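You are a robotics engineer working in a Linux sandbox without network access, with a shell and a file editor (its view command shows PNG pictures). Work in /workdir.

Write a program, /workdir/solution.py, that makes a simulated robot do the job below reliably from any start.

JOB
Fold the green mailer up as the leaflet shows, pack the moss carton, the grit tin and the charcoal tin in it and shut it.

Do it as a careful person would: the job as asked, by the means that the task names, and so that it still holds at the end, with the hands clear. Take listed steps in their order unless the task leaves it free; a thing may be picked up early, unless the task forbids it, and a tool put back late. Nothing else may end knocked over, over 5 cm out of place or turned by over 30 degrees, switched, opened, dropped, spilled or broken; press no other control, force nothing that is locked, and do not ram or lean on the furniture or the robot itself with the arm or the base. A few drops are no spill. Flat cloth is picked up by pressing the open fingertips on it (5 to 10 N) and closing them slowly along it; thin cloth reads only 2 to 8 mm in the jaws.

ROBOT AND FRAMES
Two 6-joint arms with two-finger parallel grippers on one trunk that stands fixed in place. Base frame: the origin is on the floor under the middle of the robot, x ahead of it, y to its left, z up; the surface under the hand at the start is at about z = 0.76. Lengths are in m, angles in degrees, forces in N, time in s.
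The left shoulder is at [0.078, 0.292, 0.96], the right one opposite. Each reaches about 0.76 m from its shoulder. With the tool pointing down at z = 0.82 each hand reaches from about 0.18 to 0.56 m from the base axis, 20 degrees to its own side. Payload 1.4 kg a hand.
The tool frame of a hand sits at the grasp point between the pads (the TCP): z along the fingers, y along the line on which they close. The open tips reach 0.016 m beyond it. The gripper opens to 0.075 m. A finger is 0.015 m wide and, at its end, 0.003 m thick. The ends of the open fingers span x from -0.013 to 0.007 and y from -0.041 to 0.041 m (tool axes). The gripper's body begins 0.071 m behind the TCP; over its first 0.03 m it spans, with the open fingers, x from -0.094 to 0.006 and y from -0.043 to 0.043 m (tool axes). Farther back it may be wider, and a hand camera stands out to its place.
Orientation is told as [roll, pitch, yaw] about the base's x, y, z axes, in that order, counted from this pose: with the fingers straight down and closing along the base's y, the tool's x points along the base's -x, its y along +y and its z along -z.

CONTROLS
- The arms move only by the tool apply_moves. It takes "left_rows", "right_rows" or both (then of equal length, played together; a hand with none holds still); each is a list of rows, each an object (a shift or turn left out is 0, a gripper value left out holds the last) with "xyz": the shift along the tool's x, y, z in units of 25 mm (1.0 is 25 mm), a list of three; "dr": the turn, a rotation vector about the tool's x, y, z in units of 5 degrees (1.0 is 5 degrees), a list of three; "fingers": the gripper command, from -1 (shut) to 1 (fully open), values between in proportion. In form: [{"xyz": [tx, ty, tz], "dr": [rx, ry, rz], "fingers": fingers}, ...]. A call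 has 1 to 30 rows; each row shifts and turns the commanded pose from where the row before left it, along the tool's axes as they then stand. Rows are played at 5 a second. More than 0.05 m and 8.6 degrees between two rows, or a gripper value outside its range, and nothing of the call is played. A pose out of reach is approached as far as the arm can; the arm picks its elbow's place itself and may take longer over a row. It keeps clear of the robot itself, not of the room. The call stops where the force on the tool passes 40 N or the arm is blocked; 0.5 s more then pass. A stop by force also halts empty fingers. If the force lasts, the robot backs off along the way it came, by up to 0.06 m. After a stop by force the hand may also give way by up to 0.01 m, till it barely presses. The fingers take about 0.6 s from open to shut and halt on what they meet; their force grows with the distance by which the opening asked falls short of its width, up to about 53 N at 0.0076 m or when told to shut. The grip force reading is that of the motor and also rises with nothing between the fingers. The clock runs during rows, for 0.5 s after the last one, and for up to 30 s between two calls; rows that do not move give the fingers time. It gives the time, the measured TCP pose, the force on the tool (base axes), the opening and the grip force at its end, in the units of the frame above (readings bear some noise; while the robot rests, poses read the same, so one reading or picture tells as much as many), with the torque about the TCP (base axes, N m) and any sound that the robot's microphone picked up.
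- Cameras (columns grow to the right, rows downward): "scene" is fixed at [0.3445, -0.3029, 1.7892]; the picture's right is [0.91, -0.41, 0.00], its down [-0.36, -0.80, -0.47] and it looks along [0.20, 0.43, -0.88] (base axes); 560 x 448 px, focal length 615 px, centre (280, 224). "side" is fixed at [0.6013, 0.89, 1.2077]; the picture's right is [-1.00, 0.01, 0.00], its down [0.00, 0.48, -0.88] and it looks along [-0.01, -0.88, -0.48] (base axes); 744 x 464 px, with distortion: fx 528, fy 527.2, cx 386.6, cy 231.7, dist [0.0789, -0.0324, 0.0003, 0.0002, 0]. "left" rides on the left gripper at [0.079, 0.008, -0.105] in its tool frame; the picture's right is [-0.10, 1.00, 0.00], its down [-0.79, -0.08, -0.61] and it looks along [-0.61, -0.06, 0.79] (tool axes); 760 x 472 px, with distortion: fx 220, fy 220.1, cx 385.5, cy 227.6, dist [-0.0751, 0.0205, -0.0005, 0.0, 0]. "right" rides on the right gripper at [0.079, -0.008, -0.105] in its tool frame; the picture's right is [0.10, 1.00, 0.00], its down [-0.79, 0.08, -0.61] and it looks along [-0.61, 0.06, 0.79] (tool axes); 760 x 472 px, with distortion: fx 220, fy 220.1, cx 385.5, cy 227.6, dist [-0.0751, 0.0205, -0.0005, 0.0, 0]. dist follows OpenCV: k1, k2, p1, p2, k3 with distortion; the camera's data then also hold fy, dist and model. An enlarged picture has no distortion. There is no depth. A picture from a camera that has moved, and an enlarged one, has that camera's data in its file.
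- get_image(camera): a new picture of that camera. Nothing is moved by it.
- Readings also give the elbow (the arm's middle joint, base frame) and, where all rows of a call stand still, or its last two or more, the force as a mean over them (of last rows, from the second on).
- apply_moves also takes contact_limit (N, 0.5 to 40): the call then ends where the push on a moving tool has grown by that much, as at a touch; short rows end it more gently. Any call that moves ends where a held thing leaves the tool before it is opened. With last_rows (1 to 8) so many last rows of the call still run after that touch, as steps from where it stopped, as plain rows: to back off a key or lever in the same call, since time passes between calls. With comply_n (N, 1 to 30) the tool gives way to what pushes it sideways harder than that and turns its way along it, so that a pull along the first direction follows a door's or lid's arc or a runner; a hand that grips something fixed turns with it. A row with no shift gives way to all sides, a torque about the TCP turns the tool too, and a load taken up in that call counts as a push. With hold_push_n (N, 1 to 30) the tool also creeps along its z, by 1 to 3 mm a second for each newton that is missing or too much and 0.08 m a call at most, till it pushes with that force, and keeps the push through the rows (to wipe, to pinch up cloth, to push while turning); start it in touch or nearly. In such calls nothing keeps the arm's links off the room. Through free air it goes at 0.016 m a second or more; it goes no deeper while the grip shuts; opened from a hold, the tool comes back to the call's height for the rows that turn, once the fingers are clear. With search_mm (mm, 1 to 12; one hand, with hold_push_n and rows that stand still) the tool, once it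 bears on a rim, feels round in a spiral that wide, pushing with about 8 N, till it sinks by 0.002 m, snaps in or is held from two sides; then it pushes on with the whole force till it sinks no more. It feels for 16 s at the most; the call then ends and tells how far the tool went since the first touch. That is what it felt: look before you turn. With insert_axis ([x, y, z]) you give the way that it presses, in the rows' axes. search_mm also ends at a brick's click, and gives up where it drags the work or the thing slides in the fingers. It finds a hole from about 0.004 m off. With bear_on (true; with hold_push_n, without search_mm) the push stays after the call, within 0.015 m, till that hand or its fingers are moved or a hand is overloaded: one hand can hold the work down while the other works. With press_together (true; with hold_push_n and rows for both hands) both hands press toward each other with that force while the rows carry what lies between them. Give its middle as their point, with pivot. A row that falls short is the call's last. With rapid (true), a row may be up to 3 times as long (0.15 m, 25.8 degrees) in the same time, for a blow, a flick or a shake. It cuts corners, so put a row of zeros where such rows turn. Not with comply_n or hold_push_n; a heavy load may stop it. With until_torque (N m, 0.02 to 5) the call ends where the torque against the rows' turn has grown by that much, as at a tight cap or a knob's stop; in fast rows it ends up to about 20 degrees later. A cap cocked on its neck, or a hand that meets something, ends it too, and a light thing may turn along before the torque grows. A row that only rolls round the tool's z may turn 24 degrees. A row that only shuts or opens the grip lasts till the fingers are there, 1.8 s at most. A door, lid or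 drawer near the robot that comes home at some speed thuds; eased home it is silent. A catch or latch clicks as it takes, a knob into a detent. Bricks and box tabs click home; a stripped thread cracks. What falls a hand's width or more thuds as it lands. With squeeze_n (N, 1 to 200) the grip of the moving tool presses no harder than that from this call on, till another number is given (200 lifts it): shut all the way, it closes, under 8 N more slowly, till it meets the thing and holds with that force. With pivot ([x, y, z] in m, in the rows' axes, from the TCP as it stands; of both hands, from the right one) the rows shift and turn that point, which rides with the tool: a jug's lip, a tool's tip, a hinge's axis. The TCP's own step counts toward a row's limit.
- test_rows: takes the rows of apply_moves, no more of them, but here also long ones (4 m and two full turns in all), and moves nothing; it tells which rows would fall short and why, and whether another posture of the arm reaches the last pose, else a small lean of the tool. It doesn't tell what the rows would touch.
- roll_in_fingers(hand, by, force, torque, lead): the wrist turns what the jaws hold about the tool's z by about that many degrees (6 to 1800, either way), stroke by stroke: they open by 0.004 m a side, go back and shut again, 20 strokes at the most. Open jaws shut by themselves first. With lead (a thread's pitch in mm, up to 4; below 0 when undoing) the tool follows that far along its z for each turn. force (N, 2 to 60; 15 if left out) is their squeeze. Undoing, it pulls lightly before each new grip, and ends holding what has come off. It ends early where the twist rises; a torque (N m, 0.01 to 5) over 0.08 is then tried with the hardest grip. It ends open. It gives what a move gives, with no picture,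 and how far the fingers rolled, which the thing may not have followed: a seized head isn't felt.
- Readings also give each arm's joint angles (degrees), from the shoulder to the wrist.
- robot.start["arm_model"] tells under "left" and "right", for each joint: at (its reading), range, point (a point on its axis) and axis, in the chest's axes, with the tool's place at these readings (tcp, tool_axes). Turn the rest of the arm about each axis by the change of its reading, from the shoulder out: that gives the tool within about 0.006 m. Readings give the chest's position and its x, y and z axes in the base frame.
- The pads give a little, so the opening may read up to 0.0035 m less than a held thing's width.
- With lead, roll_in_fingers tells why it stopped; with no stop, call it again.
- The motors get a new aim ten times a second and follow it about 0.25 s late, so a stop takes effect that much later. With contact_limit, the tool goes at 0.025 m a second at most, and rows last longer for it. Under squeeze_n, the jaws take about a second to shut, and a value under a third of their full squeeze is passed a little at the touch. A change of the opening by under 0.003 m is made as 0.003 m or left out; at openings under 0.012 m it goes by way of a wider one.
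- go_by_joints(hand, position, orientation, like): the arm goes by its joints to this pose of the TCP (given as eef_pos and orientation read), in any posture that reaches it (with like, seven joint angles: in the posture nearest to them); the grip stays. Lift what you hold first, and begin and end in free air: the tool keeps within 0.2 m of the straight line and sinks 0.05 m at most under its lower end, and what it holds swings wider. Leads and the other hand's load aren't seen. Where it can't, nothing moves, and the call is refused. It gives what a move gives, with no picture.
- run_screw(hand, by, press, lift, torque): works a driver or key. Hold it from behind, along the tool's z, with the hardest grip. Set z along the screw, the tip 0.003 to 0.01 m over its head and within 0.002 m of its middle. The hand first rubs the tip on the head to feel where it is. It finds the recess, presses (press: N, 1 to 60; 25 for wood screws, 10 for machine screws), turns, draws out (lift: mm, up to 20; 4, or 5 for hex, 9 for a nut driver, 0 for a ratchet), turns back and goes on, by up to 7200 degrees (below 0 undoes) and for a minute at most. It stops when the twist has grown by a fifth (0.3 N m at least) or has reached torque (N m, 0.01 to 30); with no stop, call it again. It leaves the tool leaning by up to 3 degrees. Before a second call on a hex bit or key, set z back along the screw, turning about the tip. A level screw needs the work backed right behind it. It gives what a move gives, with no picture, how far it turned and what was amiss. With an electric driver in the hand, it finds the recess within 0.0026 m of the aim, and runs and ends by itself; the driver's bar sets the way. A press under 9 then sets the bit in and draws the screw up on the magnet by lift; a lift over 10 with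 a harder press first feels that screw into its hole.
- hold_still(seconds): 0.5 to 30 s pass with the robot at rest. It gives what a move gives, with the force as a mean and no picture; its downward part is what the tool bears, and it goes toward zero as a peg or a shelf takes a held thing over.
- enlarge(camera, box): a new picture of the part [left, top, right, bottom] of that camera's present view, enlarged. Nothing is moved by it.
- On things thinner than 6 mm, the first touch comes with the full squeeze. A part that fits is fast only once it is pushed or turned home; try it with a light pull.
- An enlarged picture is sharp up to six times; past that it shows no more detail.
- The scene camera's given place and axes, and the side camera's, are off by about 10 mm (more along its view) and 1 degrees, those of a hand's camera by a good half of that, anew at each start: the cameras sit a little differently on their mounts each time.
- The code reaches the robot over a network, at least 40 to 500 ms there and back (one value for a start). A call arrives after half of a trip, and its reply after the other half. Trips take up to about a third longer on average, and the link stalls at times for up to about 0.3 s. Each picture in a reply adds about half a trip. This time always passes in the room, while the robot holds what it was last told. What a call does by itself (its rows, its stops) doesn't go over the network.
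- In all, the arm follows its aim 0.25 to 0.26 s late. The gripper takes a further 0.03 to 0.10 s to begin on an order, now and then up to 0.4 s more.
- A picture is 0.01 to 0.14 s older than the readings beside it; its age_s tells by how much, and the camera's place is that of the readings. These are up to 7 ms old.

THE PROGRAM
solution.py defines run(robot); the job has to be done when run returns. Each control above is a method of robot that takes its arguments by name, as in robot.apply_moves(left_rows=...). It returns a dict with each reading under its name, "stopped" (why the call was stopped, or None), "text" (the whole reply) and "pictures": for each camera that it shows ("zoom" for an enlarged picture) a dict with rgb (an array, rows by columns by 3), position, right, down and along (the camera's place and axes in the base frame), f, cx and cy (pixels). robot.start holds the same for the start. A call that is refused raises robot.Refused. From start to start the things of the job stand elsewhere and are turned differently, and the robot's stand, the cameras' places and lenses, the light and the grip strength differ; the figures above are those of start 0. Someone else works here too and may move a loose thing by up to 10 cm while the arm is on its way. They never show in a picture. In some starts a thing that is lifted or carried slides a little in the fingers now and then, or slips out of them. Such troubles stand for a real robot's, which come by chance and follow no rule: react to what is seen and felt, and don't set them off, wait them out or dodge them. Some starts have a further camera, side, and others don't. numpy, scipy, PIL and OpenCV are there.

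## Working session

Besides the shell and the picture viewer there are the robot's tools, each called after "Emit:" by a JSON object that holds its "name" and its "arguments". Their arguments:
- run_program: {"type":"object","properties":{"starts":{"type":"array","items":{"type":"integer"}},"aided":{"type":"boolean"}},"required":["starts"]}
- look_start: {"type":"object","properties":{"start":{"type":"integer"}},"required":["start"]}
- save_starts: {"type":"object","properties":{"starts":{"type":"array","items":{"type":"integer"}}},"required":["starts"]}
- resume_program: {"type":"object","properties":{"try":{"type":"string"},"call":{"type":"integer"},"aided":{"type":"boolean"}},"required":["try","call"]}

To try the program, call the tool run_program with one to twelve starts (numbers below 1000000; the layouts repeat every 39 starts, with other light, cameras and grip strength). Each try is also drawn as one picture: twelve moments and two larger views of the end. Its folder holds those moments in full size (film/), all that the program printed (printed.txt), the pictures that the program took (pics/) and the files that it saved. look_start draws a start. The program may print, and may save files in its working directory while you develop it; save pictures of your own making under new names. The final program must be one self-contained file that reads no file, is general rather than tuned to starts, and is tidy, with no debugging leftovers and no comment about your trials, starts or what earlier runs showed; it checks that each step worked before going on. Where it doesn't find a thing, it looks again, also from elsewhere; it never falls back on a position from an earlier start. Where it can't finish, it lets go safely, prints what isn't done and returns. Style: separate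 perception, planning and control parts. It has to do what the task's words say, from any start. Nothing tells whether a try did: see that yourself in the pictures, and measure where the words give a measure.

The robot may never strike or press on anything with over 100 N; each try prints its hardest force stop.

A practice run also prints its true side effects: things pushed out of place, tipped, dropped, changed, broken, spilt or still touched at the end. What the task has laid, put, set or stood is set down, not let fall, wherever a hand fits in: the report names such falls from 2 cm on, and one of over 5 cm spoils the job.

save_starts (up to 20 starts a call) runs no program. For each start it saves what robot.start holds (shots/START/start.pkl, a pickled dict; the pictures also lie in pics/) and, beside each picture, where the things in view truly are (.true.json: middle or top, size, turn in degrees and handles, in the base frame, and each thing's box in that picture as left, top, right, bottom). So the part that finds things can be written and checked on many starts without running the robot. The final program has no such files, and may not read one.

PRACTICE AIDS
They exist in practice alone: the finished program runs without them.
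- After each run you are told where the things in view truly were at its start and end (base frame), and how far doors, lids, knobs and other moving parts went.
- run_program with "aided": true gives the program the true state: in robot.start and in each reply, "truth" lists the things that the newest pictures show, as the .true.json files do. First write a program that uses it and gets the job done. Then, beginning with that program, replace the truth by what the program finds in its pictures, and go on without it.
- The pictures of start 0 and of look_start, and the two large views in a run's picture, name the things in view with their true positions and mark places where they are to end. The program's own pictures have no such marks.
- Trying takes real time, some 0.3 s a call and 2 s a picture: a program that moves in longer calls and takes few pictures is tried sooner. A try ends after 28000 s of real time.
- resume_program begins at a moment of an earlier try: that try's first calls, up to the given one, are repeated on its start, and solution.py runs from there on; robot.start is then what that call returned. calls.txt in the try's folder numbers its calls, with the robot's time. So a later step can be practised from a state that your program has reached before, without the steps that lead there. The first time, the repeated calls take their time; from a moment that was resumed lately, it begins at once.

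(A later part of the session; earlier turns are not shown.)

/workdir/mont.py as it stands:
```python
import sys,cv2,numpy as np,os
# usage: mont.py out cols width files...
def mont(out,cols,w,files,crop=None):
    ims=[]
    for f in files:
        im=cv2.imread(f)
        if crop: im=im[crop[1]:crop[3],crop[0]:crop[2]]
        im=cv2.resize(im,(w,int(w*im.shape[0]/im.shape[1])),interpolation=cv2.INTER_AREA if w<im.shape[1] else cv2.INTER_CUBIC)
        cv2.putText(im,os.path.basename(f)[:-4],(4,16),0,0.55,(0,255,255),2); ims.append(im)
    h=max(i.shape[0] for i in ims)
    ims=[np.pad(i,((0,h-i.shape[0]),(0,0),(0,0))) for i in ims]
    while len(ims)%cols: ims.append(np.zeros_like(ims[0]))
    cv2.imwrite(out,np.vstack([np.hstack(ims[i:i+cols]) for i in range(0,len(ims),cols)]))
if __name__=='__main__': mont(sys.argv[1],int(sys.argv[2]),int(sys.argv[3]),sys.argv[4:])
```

Emit:
{"name": "run_program", "arguments": {"starts": [38,49,55,57,62,63]}}

```text
start 38: the program ran to its end; ended at 836 s after 468 calls; force stops 0; side effects: none; picture: runs/071_start38/film.png
truly, at the start (base frame, m): green mailer middle [0.417, 0.291, 0.721], turned -100.0 degrees; moss carton middle [0.368, -0.069, 0.736], turned -107.0 degrees; green mailer inside top [0.421, 0.291, 0.723], turned -100.0 degrees; grit tin middle [0.447, -0.089, 0.735], turned -99.0 degrees; charcoal tin middle [0.288, -0.048, 0.736], turned -100.0 degrees; green mailer right front ear middle [0.312, 0.193, 0.721], turned to -0.0 degrees (shut 90.0, open 0.0); green mailer right outer wall middle [0.396, 0.167, 0.721], turned to -0.0 degrees (shut 90.0, open 0.0); green mailer front wall middle [0.33, 0.306, 0.721], turned to 0.0 degrees (shut 90.0, open 0.0); green mailer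 right wall top middle [0.39, 0.132, 0.721], turned to 0.0 degrees (shut 90.0, open 0.0); plant guide card middle [0.224, -0.631, 0.829], turned -158.0 degrees; green mailer right inner wall middle [0.384, 0.097, 0.721], turned to 0.0 degrees (shut 90.0, open 0.0); green mailer right back ear middle [0.484, 0.163, 0.721], turned to 0.0 degrees (shut 90.0, open 0.0); clip jar clip middle [0.329, -0.72, 0.882], turned to 150.0 degrees (shut 0.0, open 150.0); green mailer back wall middle [0.505, 0.276, 0.721], turned to -0.0 degrees (shut 90.0, open 0.0); green mailer left front ear middle [0.35, 0.419, 0.721], turned to -0.0 degrees (shut 90.0, open 0.0); planting stick middle [0.283, -0.729, 0.879], turned -158.0 degrees
truly, at the end (base frame, m): green mailer middle [0.407, 0.129, 0.721], turned -90.0 degrees; moss carton middle [0.414, 0.075, 0.733], turned -176.0 degrees; green mailer inside top [0.411, 0.129, 0.723], turned -90.0 degrees; grit tin middle [0.416, 0.12, 0.732], turned -177.0 degrees; charcoal tin middle [0.415, 0.181, 0.733], turned -148.0 degrees; green mailer left wall top middle [0.407, 0.219, 0.787], turned to 90.2 degrees (shut 90.0, open 0.0); green mailer left front ear middle [0.375, 0.219, 0.753], turned to 89.5 degrees (shut 90.0, open 0.0); green mailer left outer wall middle [0.407, 0.222, 0.754], turned to 89.6 degrees (shut 90.0, open 0.0); green mailer left lid wing middle [0.408, 0.211, 0.76], turned to 90.2 degrees (shut 90.0, open 0.0); green mailer left inner wall middle [0.407, 0.215, 0.755], turned to 89.2 degrees (shut 90.0, open 0.0); green mailer left back ear middle [0.437, 0.219, 0.752], turned to 89.5 degrees (shut 90.0, open 0.0); plant guide card middle [0.224, -0.631, 0.829], turned -158.0 degrees; green mailer lid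 middle [0.407, 0.129, 0.784], turned to 91.4 degrees (shut 90.0, open 0.0); green mailer front wall middle [0.35, 0.129, 0.754], turned to 89.3 degrees (shut 90.0, open 0.0); green mailer tuck flap middle [0.353, 0.129, 0.753], turned to 88.2 degrees (shut 90.0, open 0.0); clip jar clip middle [0.329, -0.72, 0.882], turned to 150.0 degrees (shut 0.0, open 150.0)
truly, parts that move: green mailer right front ear turns from 90 (shut) to 0 (open) degrees: -0 at the start, -26 to 156.3 on the way, 89.5 at the end; green mailer right outer wall turns from 90 (shut) to 0 (open) degrees: -0 at the start, -0.1 to 90.4 on the way, 89.6 at the end; green mailer front wall turns from 90 (shut) to 0 (open) degrees: 0 at the start, 0 to 147.4 on the way, 89.3 at the end; green mailer right wall top turns from 90 (shut) to 0 (open) degrees: 0 at the start, -0.1 to 98 on the way, 89 at the end; green mailer right inner wall turns from 90 (shut) to 0 (open) degrees: 0 at the start, 0 to 103.1 on the way, 90.3 at the end; green mailer right back ear turns from 90 (shut) to 0 (open) degrees: 0 at the start, -0.3 to 149.9 on the way, 89.5 at the end; clip jar clip turns from 0 (shut) to 150 (open) degrees: 150 at the start, 150 to 150 on the way, 150 at the end; green mailer back wall turns from 90 (shut) to 0 (open) degrees: -0 at the start, -0.2 to 91.2 on the way, 91 at the end

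start 49: the program ran to its end; ended at 923 s after 512 calls; force stops 0; side effects: none; picture: runs/071_start49/film.png
truly, at the start (base frame, m): green mailer middle [0.445, 0.153, 0.721], turned -99.0 degrees; moss carton middle [0.504, -0.292, 0.736], turned -179.0 degrees; green mailer inside top [0.449, 0.152, 0.723], turned -99.0 degrees; grit tin middle [0.511, -0.374, 0.735], turned -171.0 degrees; charcoal tin middle [0.498, -0.21, 0.736], turned -172.0 degrees; green mailer right front ear middle [0.34, 0.054, 0.721], turned to -0.0 degrees (shut 90.0, open 0.0); green mailer front wall middle [0.358, 0.167, 0.721], turned to 0.0 degrees (shut 90.0, open 0.0); green mailer right outer wall middle [0.425, 0.029, 0.721], turned to -0.0 degrees (shut 90.0, open 0.0); green mailer right wall top middle [0.419, -0.007, 0.721], turned to 0.0 degrees (shut 90.0, open 0.0); green mailer right inner wall middle [0.413, -0.041, 0.721], turned to 0.0 degrees (shut 90.0, open 0.0); green mailer left front ear middle [0.378, 0.281, 0.721], turned to -0.0 degrees (shut 90.0, open 0.0); green mailer right back ear middle [0.513, 0.025, 0.721], turned to 0.0 degrees (shut 90.0, open 0.0); plant guide card middle [0.274, -0.781, 0.829], turned -158.0 degrees; green mailer back wall middle [0.533, 0.139, 0.721], turned to -0.0 degrees (shut 90.0, open 0.0); green mailer left outer wall middle [0.466, 0.277, 0.721], turned to -0.0 degrees (shut 90.0, open 0.0); green mailer left wall top middle [0.472, 0.313, 0.721], turned to 0.0 degrees (shut 90.0, open 0.0)
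truly, at the end (base frame, m): green mailer middle [0.389, -0.024, 0.721], turned -89.0 degrees; moss carton middle [0.399, -0.08, 0.733], turned -176.0 degrees; green mailer inside top [0.393, -0.024, 0.723], turned -89.0 degrees; grit tin middle [0.4, -0.031, 0.732], turned -180.0 degrees; charcoal tin middle [0.393, 0.031, 0.733], turned -125.0 degrees; green mailer right wall top middle [0.391, -0.114, 0.787], turned to 88.9 degrees (shut 90.0, open 0.0); green mailer right front ear middle [0.359, -0.114, 0.753], turned to 89.5 degrees (shut 90.0, open 0.0); goods tray middle [0.504, -0.292, 0.725], turned -176.0 degrees; green mailer right outer wall middle [0.391, -0.117, 0.754], turned to 89.6 degrees (shut 90.0, open 0.0); green mailer right lid wing middle [0.391, -0.106, 0.76], turned to 89.1 degrees (shut 90.0, open 0.0); green mailer right inner wall middle [0.39, -0.11, 0.755], turned to 90.4 degrees (shut 90.0, open 0.0); green mailer right back ear middle [0.421, -0.113, 0.752], turned to 89.5 degrees (shut 90.0, open 0.0); green mailer left wall top middle [0.387, 0.067, 0.787], turned to 90.0 degrees (shut 90.0, open 0.0); green mailer left front ear middle [0.355, 0.066, 0.753], turned to 89.5 degrees (shut 90.0, open 0.0); green mailer left outer wall middle [0.387, 0.07, 0.754], turned to 89.6 degrees (shut 90.0, open 0.0); green mailer lid middle [0.389, -0.024, 0.784], turned to 91.2 degrees (shut 90.0, open 0.0)
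truly, parts that move: green mailer right front ear turns from 90 (shut) to 0 (open) degrees: -0 at the start, -14.1 to 156 on the way, 89.5 at the end; green mailer front wall turns from 90 (shut) to 0 (open) degrees: 0 at the start, 0 to 143.2 on the way, 89.2 at the end; green mailer right outer wall turns from 90 (shut) to 0 (open) degrees: -0 at the start, -0.1 to 90.4 on the way, 89.6 at the end; green mailer right wall top turns from 90 (shut) to 0 (open) degrees: 0 at the start, 0 to 98.2 on the way, 88.9 at the end; green mailer right inner wall turns from 90 (shut) to 0 (open) degrees: 0 at the start, 0 to 107.4 on the way, 90.4 at the end; green mailer left front ear turns from 90 (shut) to 0 (open) degrees: -0 at the start, -14.1 to 156.7 on the way, 89.5 at the end; green mailer right back ear turns from 90 (shut) to 0 (open) degrees: 0 at the start, -0.5 to 156.6 on the way, 89.5 at the end; green mailer back wall turns from 90 (shut) to 0 (open) degrees: -0 at the start, -0.2 to 91.2 on the way, 91.2 at the end
While trying to pack the charcoal tin: the charcoal tin has slipped out of the fingers.

start 55: the program ran to its end; ended at 994 s after 477 calls; force stops 0; side effects: none; picture: runs/071_start55/film.png
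truly, at the start (base frame, m): green mailer middle [0.423, 0.254, 0.721], turned -56.0 degrees; moss carton middle [0.434, -0.121, 0.736], turned -86.0 degrees; green mailer inside top [0.427, 0.257, 0.723], turned -56.0 degrees; grit tin middle [0.515, -0.111, 0.735], turned -78.0 degrees; charcoal tin middle [0.352, -0.131, 0.736], turned -79.0 degrees; plant guide card middle [0.274, -0.681, 0.829], turned -158.0 degrees; green mailer front wall middle [0.35, 0.205, 0.721], turned to 0.0 degrees (shut 90.0, open 0.0); green mailer left front ear middle [0.286, 0.301, 0.721], turned to -0.0 degrees (shut 90.0, open 0.0); green mailer left outer wall middle [0.353, 0.359, 0.721], turned to -0.0 degrees (shut 90.0, open 0.0); green mailer right front ear middle [0.415, 0.11, 0.721], turned to -0.0 degrees (shut 90.0, open 0.0); green mailer left wall top middle [0.333, 0.389, 0.721], turned to 0.0 degrees (shut 90.0, open 0.0); paper napkin middle [0.255, -0.708, 0.76], its own corners [[0.335, -0.619, 0.76], [0.165, -0.628, 0.76], [0.174, -0.797, 0.76], [0.344, -0.789, 0.76]], 100% lying open; green mailer left inner wall middle [0.314, 0.418, 0.721], turned to 0.0 degrees (shut 90.0, open 0.0); green mailer right outer wall middle [0.494, 0.15, 0.721], turned to -0.0 degrees (shut 90.0, open 0.0); green mailer back wall middle [0.497, 0.304, 0.721], turned to -0.0 degrees (shut 90.0, open 0.0); clip jar lid middle [0.224, -0.765, 0.879], turned to 220.0 degrees (shut 0.0, open 220.0)
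truly, at the end (base frame, m): green mailer middle [0.406, 0.07, 0.721], turned -92.0 degrees; moss carton middle [0.41, 0.026, 0.733], turned -178.0 degrees; green mailer inside top [0.41, 0.07, 0.723], turned -92.0 degrees; grit tin middle [0.416, 0.075, 0.732], turned 179.0 degrees; charcoal tin middle [0.412, 0.125, 0.733], turned -84.0 degrees; green mailer left wall top middle [0.409, 0.16, 0.787], turned to 89.0 degrees (shut 90.0, open 0.0); green mailer left front ear middle [0.377, 0.161, 0.753], turned to 89.5 degrees (shut 90.0, open 0.0); green mailer left outer wall middle [0.409, 0.163, 0.754], turned to 89.6 degrees (shut 90.0, open 0.0); green mailer left lid wing middle [0.41, 0.152, 0.76], turned to 90.1 degrees (shut 90.0, open 0.0); green mailer left inner wall middle [0.409, 0.156, 0.755], turned to 90.4 degrees (shut 90.0, open 0.0); green mailer left back ear middle [0.44, 0.159, 0.752], turned to 89.5 degrees (shut 90.0, open 0.0); goods tray middle [0.434, -0.121, 0.725], turned -83.0 degrees; plant guide card middle [0.274, -0.681, 0.829], turned -158.0 degrees; green mailer lid middle [0.406, 0.07, 0.784], turned to 91.2 degrees (shut 90.0, open 0.0); green mailer right wall top middle [0.403, -0.02, 0.787], turned to 87.8 degrees (shut 90.0, open 0.0); green mailer front wall middle [0.349, 0.072, 0.754], turned to 89.2 degrees (shut 90.0, open 0.0)
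truly, parts that move: green mailer front wall turns from 90 (shut) to 0 (open) degrees: 0 at the start, 0 to 143.8 on the way, 89.2 at the end; green mailer left front ear turns from 90 (shut) to 0 (open) degrees: -0 at the start, -16 to 160.2 on the way, 89.5 at the end; green mailer left outer wall turns from 90 (shut) to 0 (open) degrees: -0 at the start, -0 to 89.9 on the way, 89.6 at the end; green mailer right front ear turns from 90 (shut) to 0 (open) degrees: -0 at the start, -16 to 153.6 on the way, 89.5 at the end; green mailer left wall top turns from 90 (shut) to 0 (open) degrees: 0 at the start, -0.1 to 98.3 on the way, 89 at the end; green mailer left inner wall turns from 90 (shut) to 0 (open) degrees: 0 at the start, -0.1 to 108.9 on the way, 90.4 at the end; green mailer right outer wall turns from 90 (shut) to 0 (open) degrees: -0 at the start, -0.1 to 90.4 on the way, 89.6 at the end; green mailer back wall turns from 90 (shut) to 0 (open) degrees: -0 at the start, -0.2 to 91.2 on the way, 91.2 at the end

start 57: the program ran to its end; ended at 1012 s after 579 calls; force stops 1, the hardest at 40 N; side effects: none; picture: runs/071_start57/film.png
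truly, at the start (base frame, m): green mailer middle [0.334, 0.058, 0.721], turned -96.0 degrees; moss carton middle [0.443, -0.323, 0.736], turned -179.0 degrees; green mailer inside top [0.338, 0.057, 0.723], turned -96.0 degrees; grit tin middle [0.449, -0.404, 0.735], turned -171.0 degrees; charcoal tin middle [0.438, -0.241, 0.736], turned -172.0 degrees; green mailer right front ear middle [0.235, -0.047, 0.721], turned to -0.0 degrees (shut 90.0, open 0.0); green mailer front wall middle [0.246, 0.067, 0.721], turned to 0.0 degrees (shut 90.0, open 0.0); green mailer right outer wall middle [0.321, -0.068, 0.721], turned to -0.0 degrees (shut 90.0, open 0.0); goods tray middle [0.443, -0.323, 0.725], turned -176.0 degrees; green mailer right wall top middle [0.317, -0.103, 0.721], turned to 0.0 degrees (shut 90.0, open 0.0); green mailer right inner wall middle [0.313, -0.138, 0.721], turned to 0.0 degrees (shut 90.0, open 0.0); green mailer right back ear middle [0.409, -0.066, 0.721], turned to 0.0 degrees (shut 90.0, open 0.0); green mailer back wall middle [0.423, 0.048, 0.721], turned to -0.0 degrees (shut 90.0, open 0.0); green mailer left front ear middle [0.259, 0.181, 0.721], turned to -0.0 degrees (shut 90.0, open 0.0); green mailer left outer wall middle [0.348, 0.183, 0.721], turned to -0.0 degrees (shut 90.0, open 0.0); green mailer left back ear middle [0.434, 0.163, 0.721], turned to 0.0 degrees (shut 90.0, open 0.0)
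truly, at the end (base frame, m): green mailer middle [0.415, -0.046, 0.721], turned -96.0 degrees; moss carton middle [0.419, -0.096, 0.733], turned -179.0 degrees; green mailer inside top [0.419, -0.046, 0.723], turned -96.0 degrees; grit tin middle [0.423, -0.049, 0.732], turned 177.0 degrees; charcoal tin middle [0.429, 0.009, 0.733], turned -162.0 degrees; green mailer right wall top middle [0.405, -0.136, 0.787], turned to 88.8 degrees (shut 90.0, open 0.0); goods tray middle [0.443, -0.323, 0.725], turned -176.0 degrees; green mailer right front ear middle [0.374, -0.132, 0.753], turned to 89.5 degrees (shut 90.0, open 0.0); green mailer right outer wall middle [0.405, -0.139, 0.754], turned to 89.6 degrees (shut 90.0, open 0.0); green mailer right lid wing middle [0.407, -0.128, 0.76], turned to 89.1 degrees (shut 90.0, open 0.0); green mailer right inner wall middle [0.406, -0.132, 0.755], turned to 90.5 degrees (shut 90.0, open 0.0); green mailer right back ear middle [0.436, -0.139, 0.752], turned to 89.5 degrees (shut 90.0, open 0.0); green mailer lid middle [0.415, -0.046, 0.784], turned to 91.3 degrees (shut 90.0, open 0.0); green mailer front wall middle [0.358, -0.04, 0.754], turned to 89.2 degrees (shut 90.0, open 0.0); green mailer tuck flap middle [0.361, -0.04, 0.753], turned to 88.3 degrees (shut 90.0, open 0.0); green mailer back wall middle [0.471, -0.052, 0.754], turned to 91.1 degrees (shut 90.0, open 0.0)
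truly, parts that move: green mailer right front ear turns from 90 (shut) to 0 (open) degrees: -0 at the start, -10.7 to 159.5 on the way, 89.5 at the end; green mailer front wall turns from 90 (shut) to 0 (open) degrees: 0 at the start, 0 to 141.6 on the way, 89.2 at the end; green mailer right outer wall turns from 90 (shut) to 0 (open) degrees: -0 at the start, -0.1 to 90.5 on the way, 89.6 at the end; green mailer right wall top turns from 90 (shut) to 0 (open) degrees: 0 at the start, -0.1 to 94.6 on the way, 88.8 at the end; green mailer right inner wall turns from 90 (shut) to 0 (open) degrees: 0 at the start, -0.1 to 105.9 on the way, 90.5 at the end; green mailer right back ear turns from 90 (shut) to 0 (open) degrees: 0 at the start, -0.3 to 154 on the way, 89.5 at the end; green mailer back wall turns from 90 (shut) to 0 (open) degrees: -0 at the start, -0.4 to 91.2 on the way, 91.1 at the end; green mailer left front ear turns from 90 (shut) to 0 (open) degrees: -0 at the start, -10.7 to 158.5 on the way, 89.5 at the end
While trying to raise the front wall: stopped in row 8 (left hand): the force on the tool passed its limit at 40 N (the readings are from after the stop); the commanded pose is now the measured one.

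start 62: the program ran to its end; ended at 946 s after 561 calls; force stops 1, the hardest at 40 N; side effects: none; picture: runs/071_start62/film.png
truly, at the start (base frame, m): green mailer middle [0.455, 0.198, 0.721], turned -60.0 degrees; moss carton middle [0.434, -0.103, 0.736], turned -112.0 degrees; green mailer inside top [0.459, 0.2, 0.723], turned -60.0 degrees; grit tin middle [0.511, -0.13, 0.735], turned -104.0 degrees; charcoal tin middle [0.357, -0.076, 0.736], turned -105.0 degrees; green mailer front wall middle [0.378, 0.154, 0.721], turned to 0.0 degrees (shut 90.0, open 0.0); green mailer left front ear middle [0.322, 0.254, 0.721], turned to -0.0 degrees (shut 90.0, open 0.0); green mailer right front ear middle [0.437, 0.055, 0.721], turned to -0.0 degrees (shut 90.0, open 0.0); plant guide card middle [0.274, -0.681, 0.829], turned -158.0 degrees; green mailer left outer wall middle [0.392, 0.307, 0.721], turned to -0.0 degrees (shut 90.0, open 0.0); green mailer left wall top middle [0.374, 0.338, 0.721], turned to 0.0 degrees (shut 90.0, open 0.0); green mailer right outer wall middle [0.518, 0.089, 0.721], turned to -0.0 degrees (shut 90.0, open 0.0); green mailer left inner wall middle [0.356, 0.369, 0.721], turned to 0.0 degrees (shut 90.0, open 0.0); green mailer right wall top middle [0.536, 0.058, 0.721], turned to 0.0 degrees (shut 90.0, open 0.0); green mailer back wall middle [0.532, 0.243, 0.721], turned to -0.0 degrees (shut 90.0, open 0.0); clip jar lid middle [0.224, -0.765, 0.879], turned to 220.0 degrees (shut 0.0, open 220.0)
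truly, at the end (base frame, m): green mailer middle [0.403, 0.126, 0.721], turned -99.0 degrees; moss carton middle [0.398, 0.076, 0.733], turned 177.0 degrees; green mailer inside top [0.407, 0.126, 0.723], turned -99.0 degrees; grit tin middle [0.406, 0.126, 0.732], turned 170.0 degrees; charcoal tin middle [0.419, 0.18, 0.733], turned -70.0 degrees; green mailer left wall top middle [0.417, 0.216, 0.787], turned to 88.7 degrees (shut 90.0, open 0.0); green mailer left front ear middle [0.385, 0.22, 0.753], turned to 89.5 degrees (shut 90.0, open 0.0); green mailer left outer wall middle [0.417, 0.219, 0.754], turned to 89.6 degrees (shut 90.0, open 0.0); green mailer left lid wing middle [0.417, 0.207, 0.76], turned to 89.8 degrees (shut 90.0, open 0.0); green mailer left inner wall middle [0.416, 0.212, 0.755], turned to 90.7 degrees (shut 90.0, open 0.0); green mailer left back ear middle [0.447, 0.211, 0.752], turned to 89.5 degrees (shut 90.0, open 0.0); green mailer lid middle [0.404, 0.126, 0.784], turned to 91.3 degrees (shut 90.0, open 0.0); green mailer front wall middle [0.347, 0.135, 0.754], turned to 89.2 degrees (shut 90.0, open 0.0); green mailer tuck flap middle [0.35, 0.134, 0.753], turned to 88.3 degrees (shut 90.0, open 0.0); plant guide card middle [0.274, -0.681, 0.829], turned -158.0 degrees; green mailer back wall middle [0.459, 0.118, 0.754], turned to 91.1 degrees (shut 90.0, open 0.0)
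truly, parts that move: green mailer front wall turns from 90 (shut) to 0 (open) degrees: 0 at the start, 0 to 148.4 on the way, 89.2 at the end; green mailer left front ear turns from 90 (shut) to 0 (open) degrees: -0 at the start, -27.8 to 157.1 on the way, 89.5 at the end; green mailer right front ear turns from 90 (shut) to 0 (open) degrees: -0 at the start, -27.8 to 156.8 on the way, 89.5 at the end; green mailer left outer wall turns from 90 (shut) to 0 (open) degrees: -0 at the start, -0.1 to 90 on the way, 89.6 at the end; green mailer left wall top turns from 90 (shut) to 0 (open) degrees: 0 at the start, 0 to 98.1 on the way, 88.7 at the end; green mailer right outer wall turns from 90 (shut) to 0 (open) degrees: -0 at the start, -0.1 to 90.4 on the way, 89.6 at the end; green mailer left inner wall turns from 90 (shut) to 0 (open) degrees: 0 at the start, 0 to 111 on the way, 90.7 at the end; green mailer right wall top turns from 90 (shut) to 0 (open) degrees: 0 at the start, 0 to 98.5 on the way, 88.8 at the end
While trying to raise the front wall: stopped in row 14 (left hand): the force on the tool passed its limit at 40 N (the readings are from after the stop); the commanded pose is now the measured one.
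While trying to lock the right inner wall: no hand gets at the place.
While trying to pack the charcoal tin: the charcoal tin has been moved.

start 63: the program ran to its end; ended at 1080 s after 514 calls; force stops 0; side effects: none; picture: runs/071_start63/film.png
truly, at the start (base frame, m): green mailer middle [0.472, 0.187, 0.721], turned -99.0 degrees; moss carton middle [0.484, -0.191, 0.736], turned -23.0 degrees; green mailer inside top [0.476, 0.187, 0.723], turned -99.0 degrees; grit tin middle [0.511, -0.114, 0.735], turned -15.0 degrees; charcoal tin middle [0.456, -0.268, 0.736], turned -16.0 degrees; green mailer right front ear middle [0.368, 0.087, 0.721], turned to -0.0 degrees (shut 90.0, open 0.0); green mailer front wall middle [0.385, 0.201, 0.721], turned to 0.0 degrees (shut 90.0, open 0.0); goods tray middle [0.484, -0.191, 0.725], turned -20.0 degrees; green mailer right outer wall middle [0.453, 0.063, 0.721], turned to -0.0 degrees (shut 90.0, open 0.0); green mailer right wall top middle [0.447, 0.027, 0.721], turned to 0.0 degrees (shut 90.0, open 0.0); green mailer right inner wall middle [0.442, -0.007, 0.721], turned to 0.0 degrees (shut 90.0, open 0.0); green mailer left front ear middle [0.404, 0.315, 0.721], turned to -0.0 degrees (shut 90.0, open 0.0); green mailer right back ear middle [0.541, 0.06, 0.721], turned to 0.0 degrees (shut 90.0, open 0.0); green mailer back wall middle [0.56, 0.174, 0.721], turned to -0.0 degrees (shut 90.0, open 0.0); green mailer left outer wall middle [0.492, 0.312, 0.721], turned to -0.0 degrees (shut 90.0, open 0.0); green mailer left wall top middle [0.497, 0.347, 0.721], turned to 0.0 degrees (shut 90.0, open 0.0)
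truly, at the end (base frame, m): green mailer middle [0.42, 0.091, 0.721], turned -93.0 degrees; moss carton middle [0.42, 0.037, 0.733], turned 2.0 degrees; green mailer inside top [0.424, 0.09, 0.723], turned -93.0 degrees; grit tin middle [0.424, 0.083, 0.732], turned -1.0 degrees; charcoal tin middle [0.428, 0.14, 0.733], turned 13.0 degrees; green mailer left wall top middle [0.425, 0.181, 0.787], turned to 89.5 degrees (shut 90.0, open 0.0); green mailer left front ear middle [0.393, 0.182, 0.753], turned to 89.5 degrees (shut 90.0, open 0.0); green mailer left outer wall middle [0.425, 0.184, 0.754], turned to 89.6 degrees (shut 90.0, open 0.0); green mailer left lid wing middle [0.426, 0.172, 0.76], turned to 90.4 degrees (shut 90.0, open 0.0); green mailer left inner wall middle [0.425, 0.177, 0.755], turned to 89.9 degrees (shut 90.0, open 0.0); green mailer left back ear middle [0.456, 0.179, 0.752], turned to 89.5 degrees (shut 90.0, open 0.0); goods tray middle [0.484, -0.191, 0.725], turned -20.0 degrees; green mailer lid middle [0.42, 0.091, 0.784], turned to 91.3 degrees (shut 90.0, open 0.0); plant guide card middle [0.274, -0.681, 0.829], turned -158.0 degrees; green mailer front wall middle [0.363, 0.094, 0.754], turned to 89.2 degrees (shut 90.0, open 0.0); green mailer tuck flap middle [0.366, 0.094, 0.753], turned to 88.3 degrees (shut 90.0, open 0.0)
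truly, parts that move: green mailer right front ear turns from 90 (shut) to 0 (open) degrees: -0 at the start, -16.1 to 159 on the way, 89.5 at the end; green mailer front wall turns from 90 (shut) to 0 (open) degrees: 0 at the start, 0 to 143.8 on the way, 89.2 at the end; green mailer right outer wall turns from 90 (shut) to 0 (open) degrees: -0 at the start, -0.1 to 90.5 on the way, 89.6 at the end; green mailer right wall top turns from 90 (shut) to 0 (open) degrees: 0 at the start, 0 to 97.9 on the way, 89.2 at the end; green mailer right inner wall turns from 90 (shut) to 0 (open) degrees: 0 at the start, 0 to 105.8 on the way, 90.2 at the end; green mailer left front ear turns from 90 (shut) to 0 (open) degrees: -0 at the start, -16.1 to 160.3 on the way, 89.5 at the end; green mailer right back ear turns from 90 (shut) to 0 (open) degrees: 0 at the start, -0.5 to 155.1 on the way, 89.5 at the end; green mailer back wall turns from 90 (shut) to 0 (open) degrees: -0 at the start, -0.2 to 91.2 on the way, 91.1 at the end
```

```bash
cd /workdir; cmp solution.py final_071.py && echo "solution.py is the tested build"; python3 mont.py a.png 3 560 runs/071_start{38,49,55,57,62,63}/film/11_*.png; ls runs/071_start49/film; ls runs/071_start49/pics | grep png | tail -62 | tr '\n' ' '; echo; grep -n "open(\|truth\|pickle\|print(" solution.py; awk 'length>120' solution.py | wc -l
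```

```text
solution.py is the tested build
00_0s.png
01_36s.png
02_71s.png
03_115s.png
04_177s.png
05_257s.png
06_325s.png
07_457s.png
08_625s.png
09_688s.png
10_806s.png
11_923s.png
400_zoom.png 401_left.png 402_right.png 403_scene.png 404_right.png 406_right.png 413_zoom.png 414_left.png 415_right.png 419_zoom.png 420_left.png 421_right.png 422_scene.png 423_right.png 425_right.png 430_zoom.png 431_left.png 432_right.png 438_zoom.png 439_left.png 440_right.png 441_scene.png 442_right.png 444_zoom.png 445_left.png 446_right.png 451_zoom.png 452_left.png 453_right.png 461_zoom.png 462_left.png 463_right.png 476_zoom.png 477_left.png 478_right.png 484_zoom.png 485_left.png 486_right.png 488_zoom.png 489_left.png 490_right.png 496_zoom.png 497_left.png 498_right.png 510_zoom.png 511_left.png 512_right.png 519_zoom.png 520_left.png 521_right.png 523_zoom.png 524_left.png 525_right.png 538_zoom.png 539_left.png 540_right.png 543_zoom.png 544_left.png 545_right.png 556_zoom.png 557_left.png 558_right.png 
882:def footprint(name, pose, height=0.):
939:        corners = self.cells(np.vstack([footprint(name, pose, height) for height in (0.001, GOODS[name][2])]))
976:            corners = footprint(name, frame(turn(Z, yaw)))[:, 1::-1] / 0.003 + half
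1080:            outline = footprint(name, pose)
2348:            print(f'While trying to {step.goal}: {trouble}.')
2829:        print(f'Giving up: {trouble}. Not done: {"; ".join(job.undone())}.')
0
```

View /workdir/a.png

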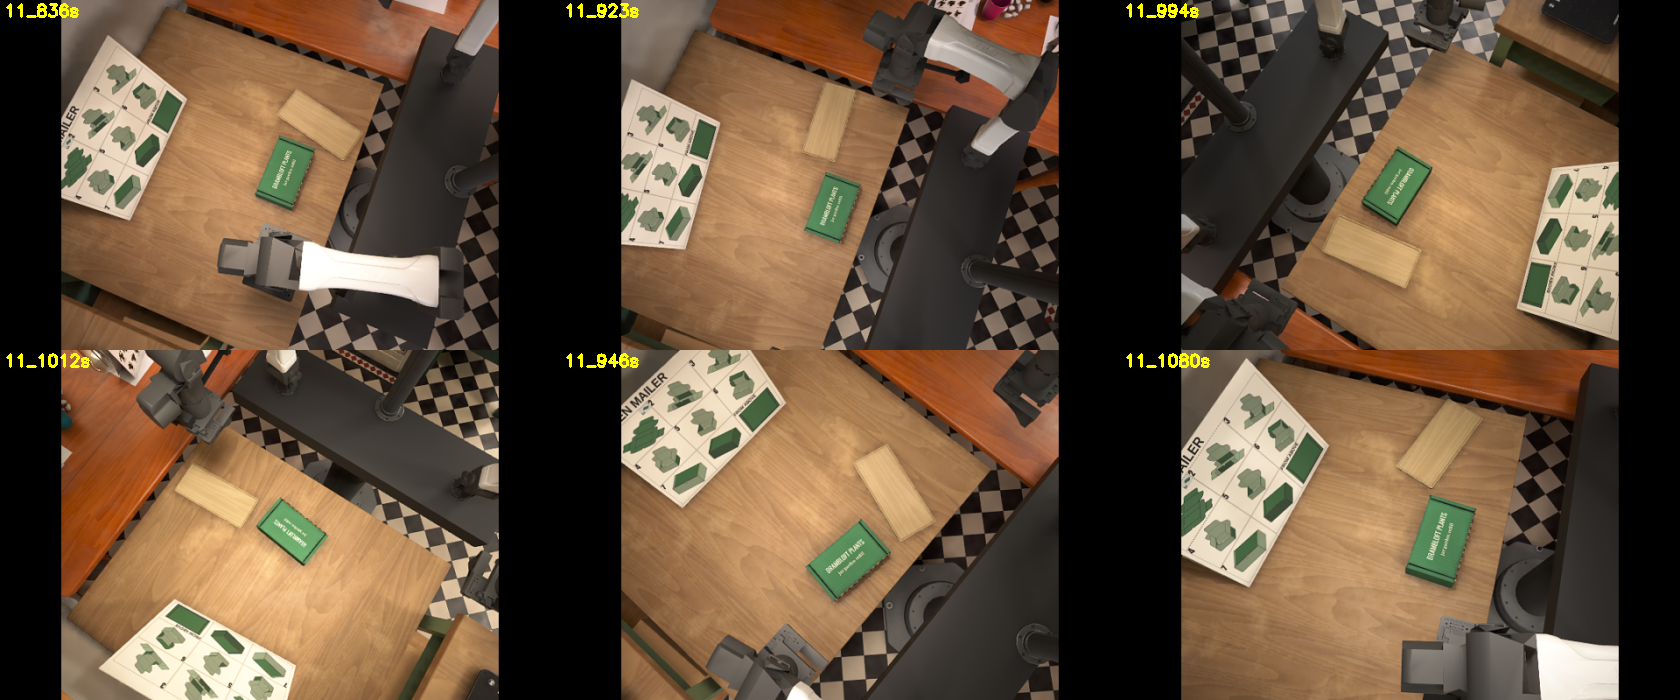

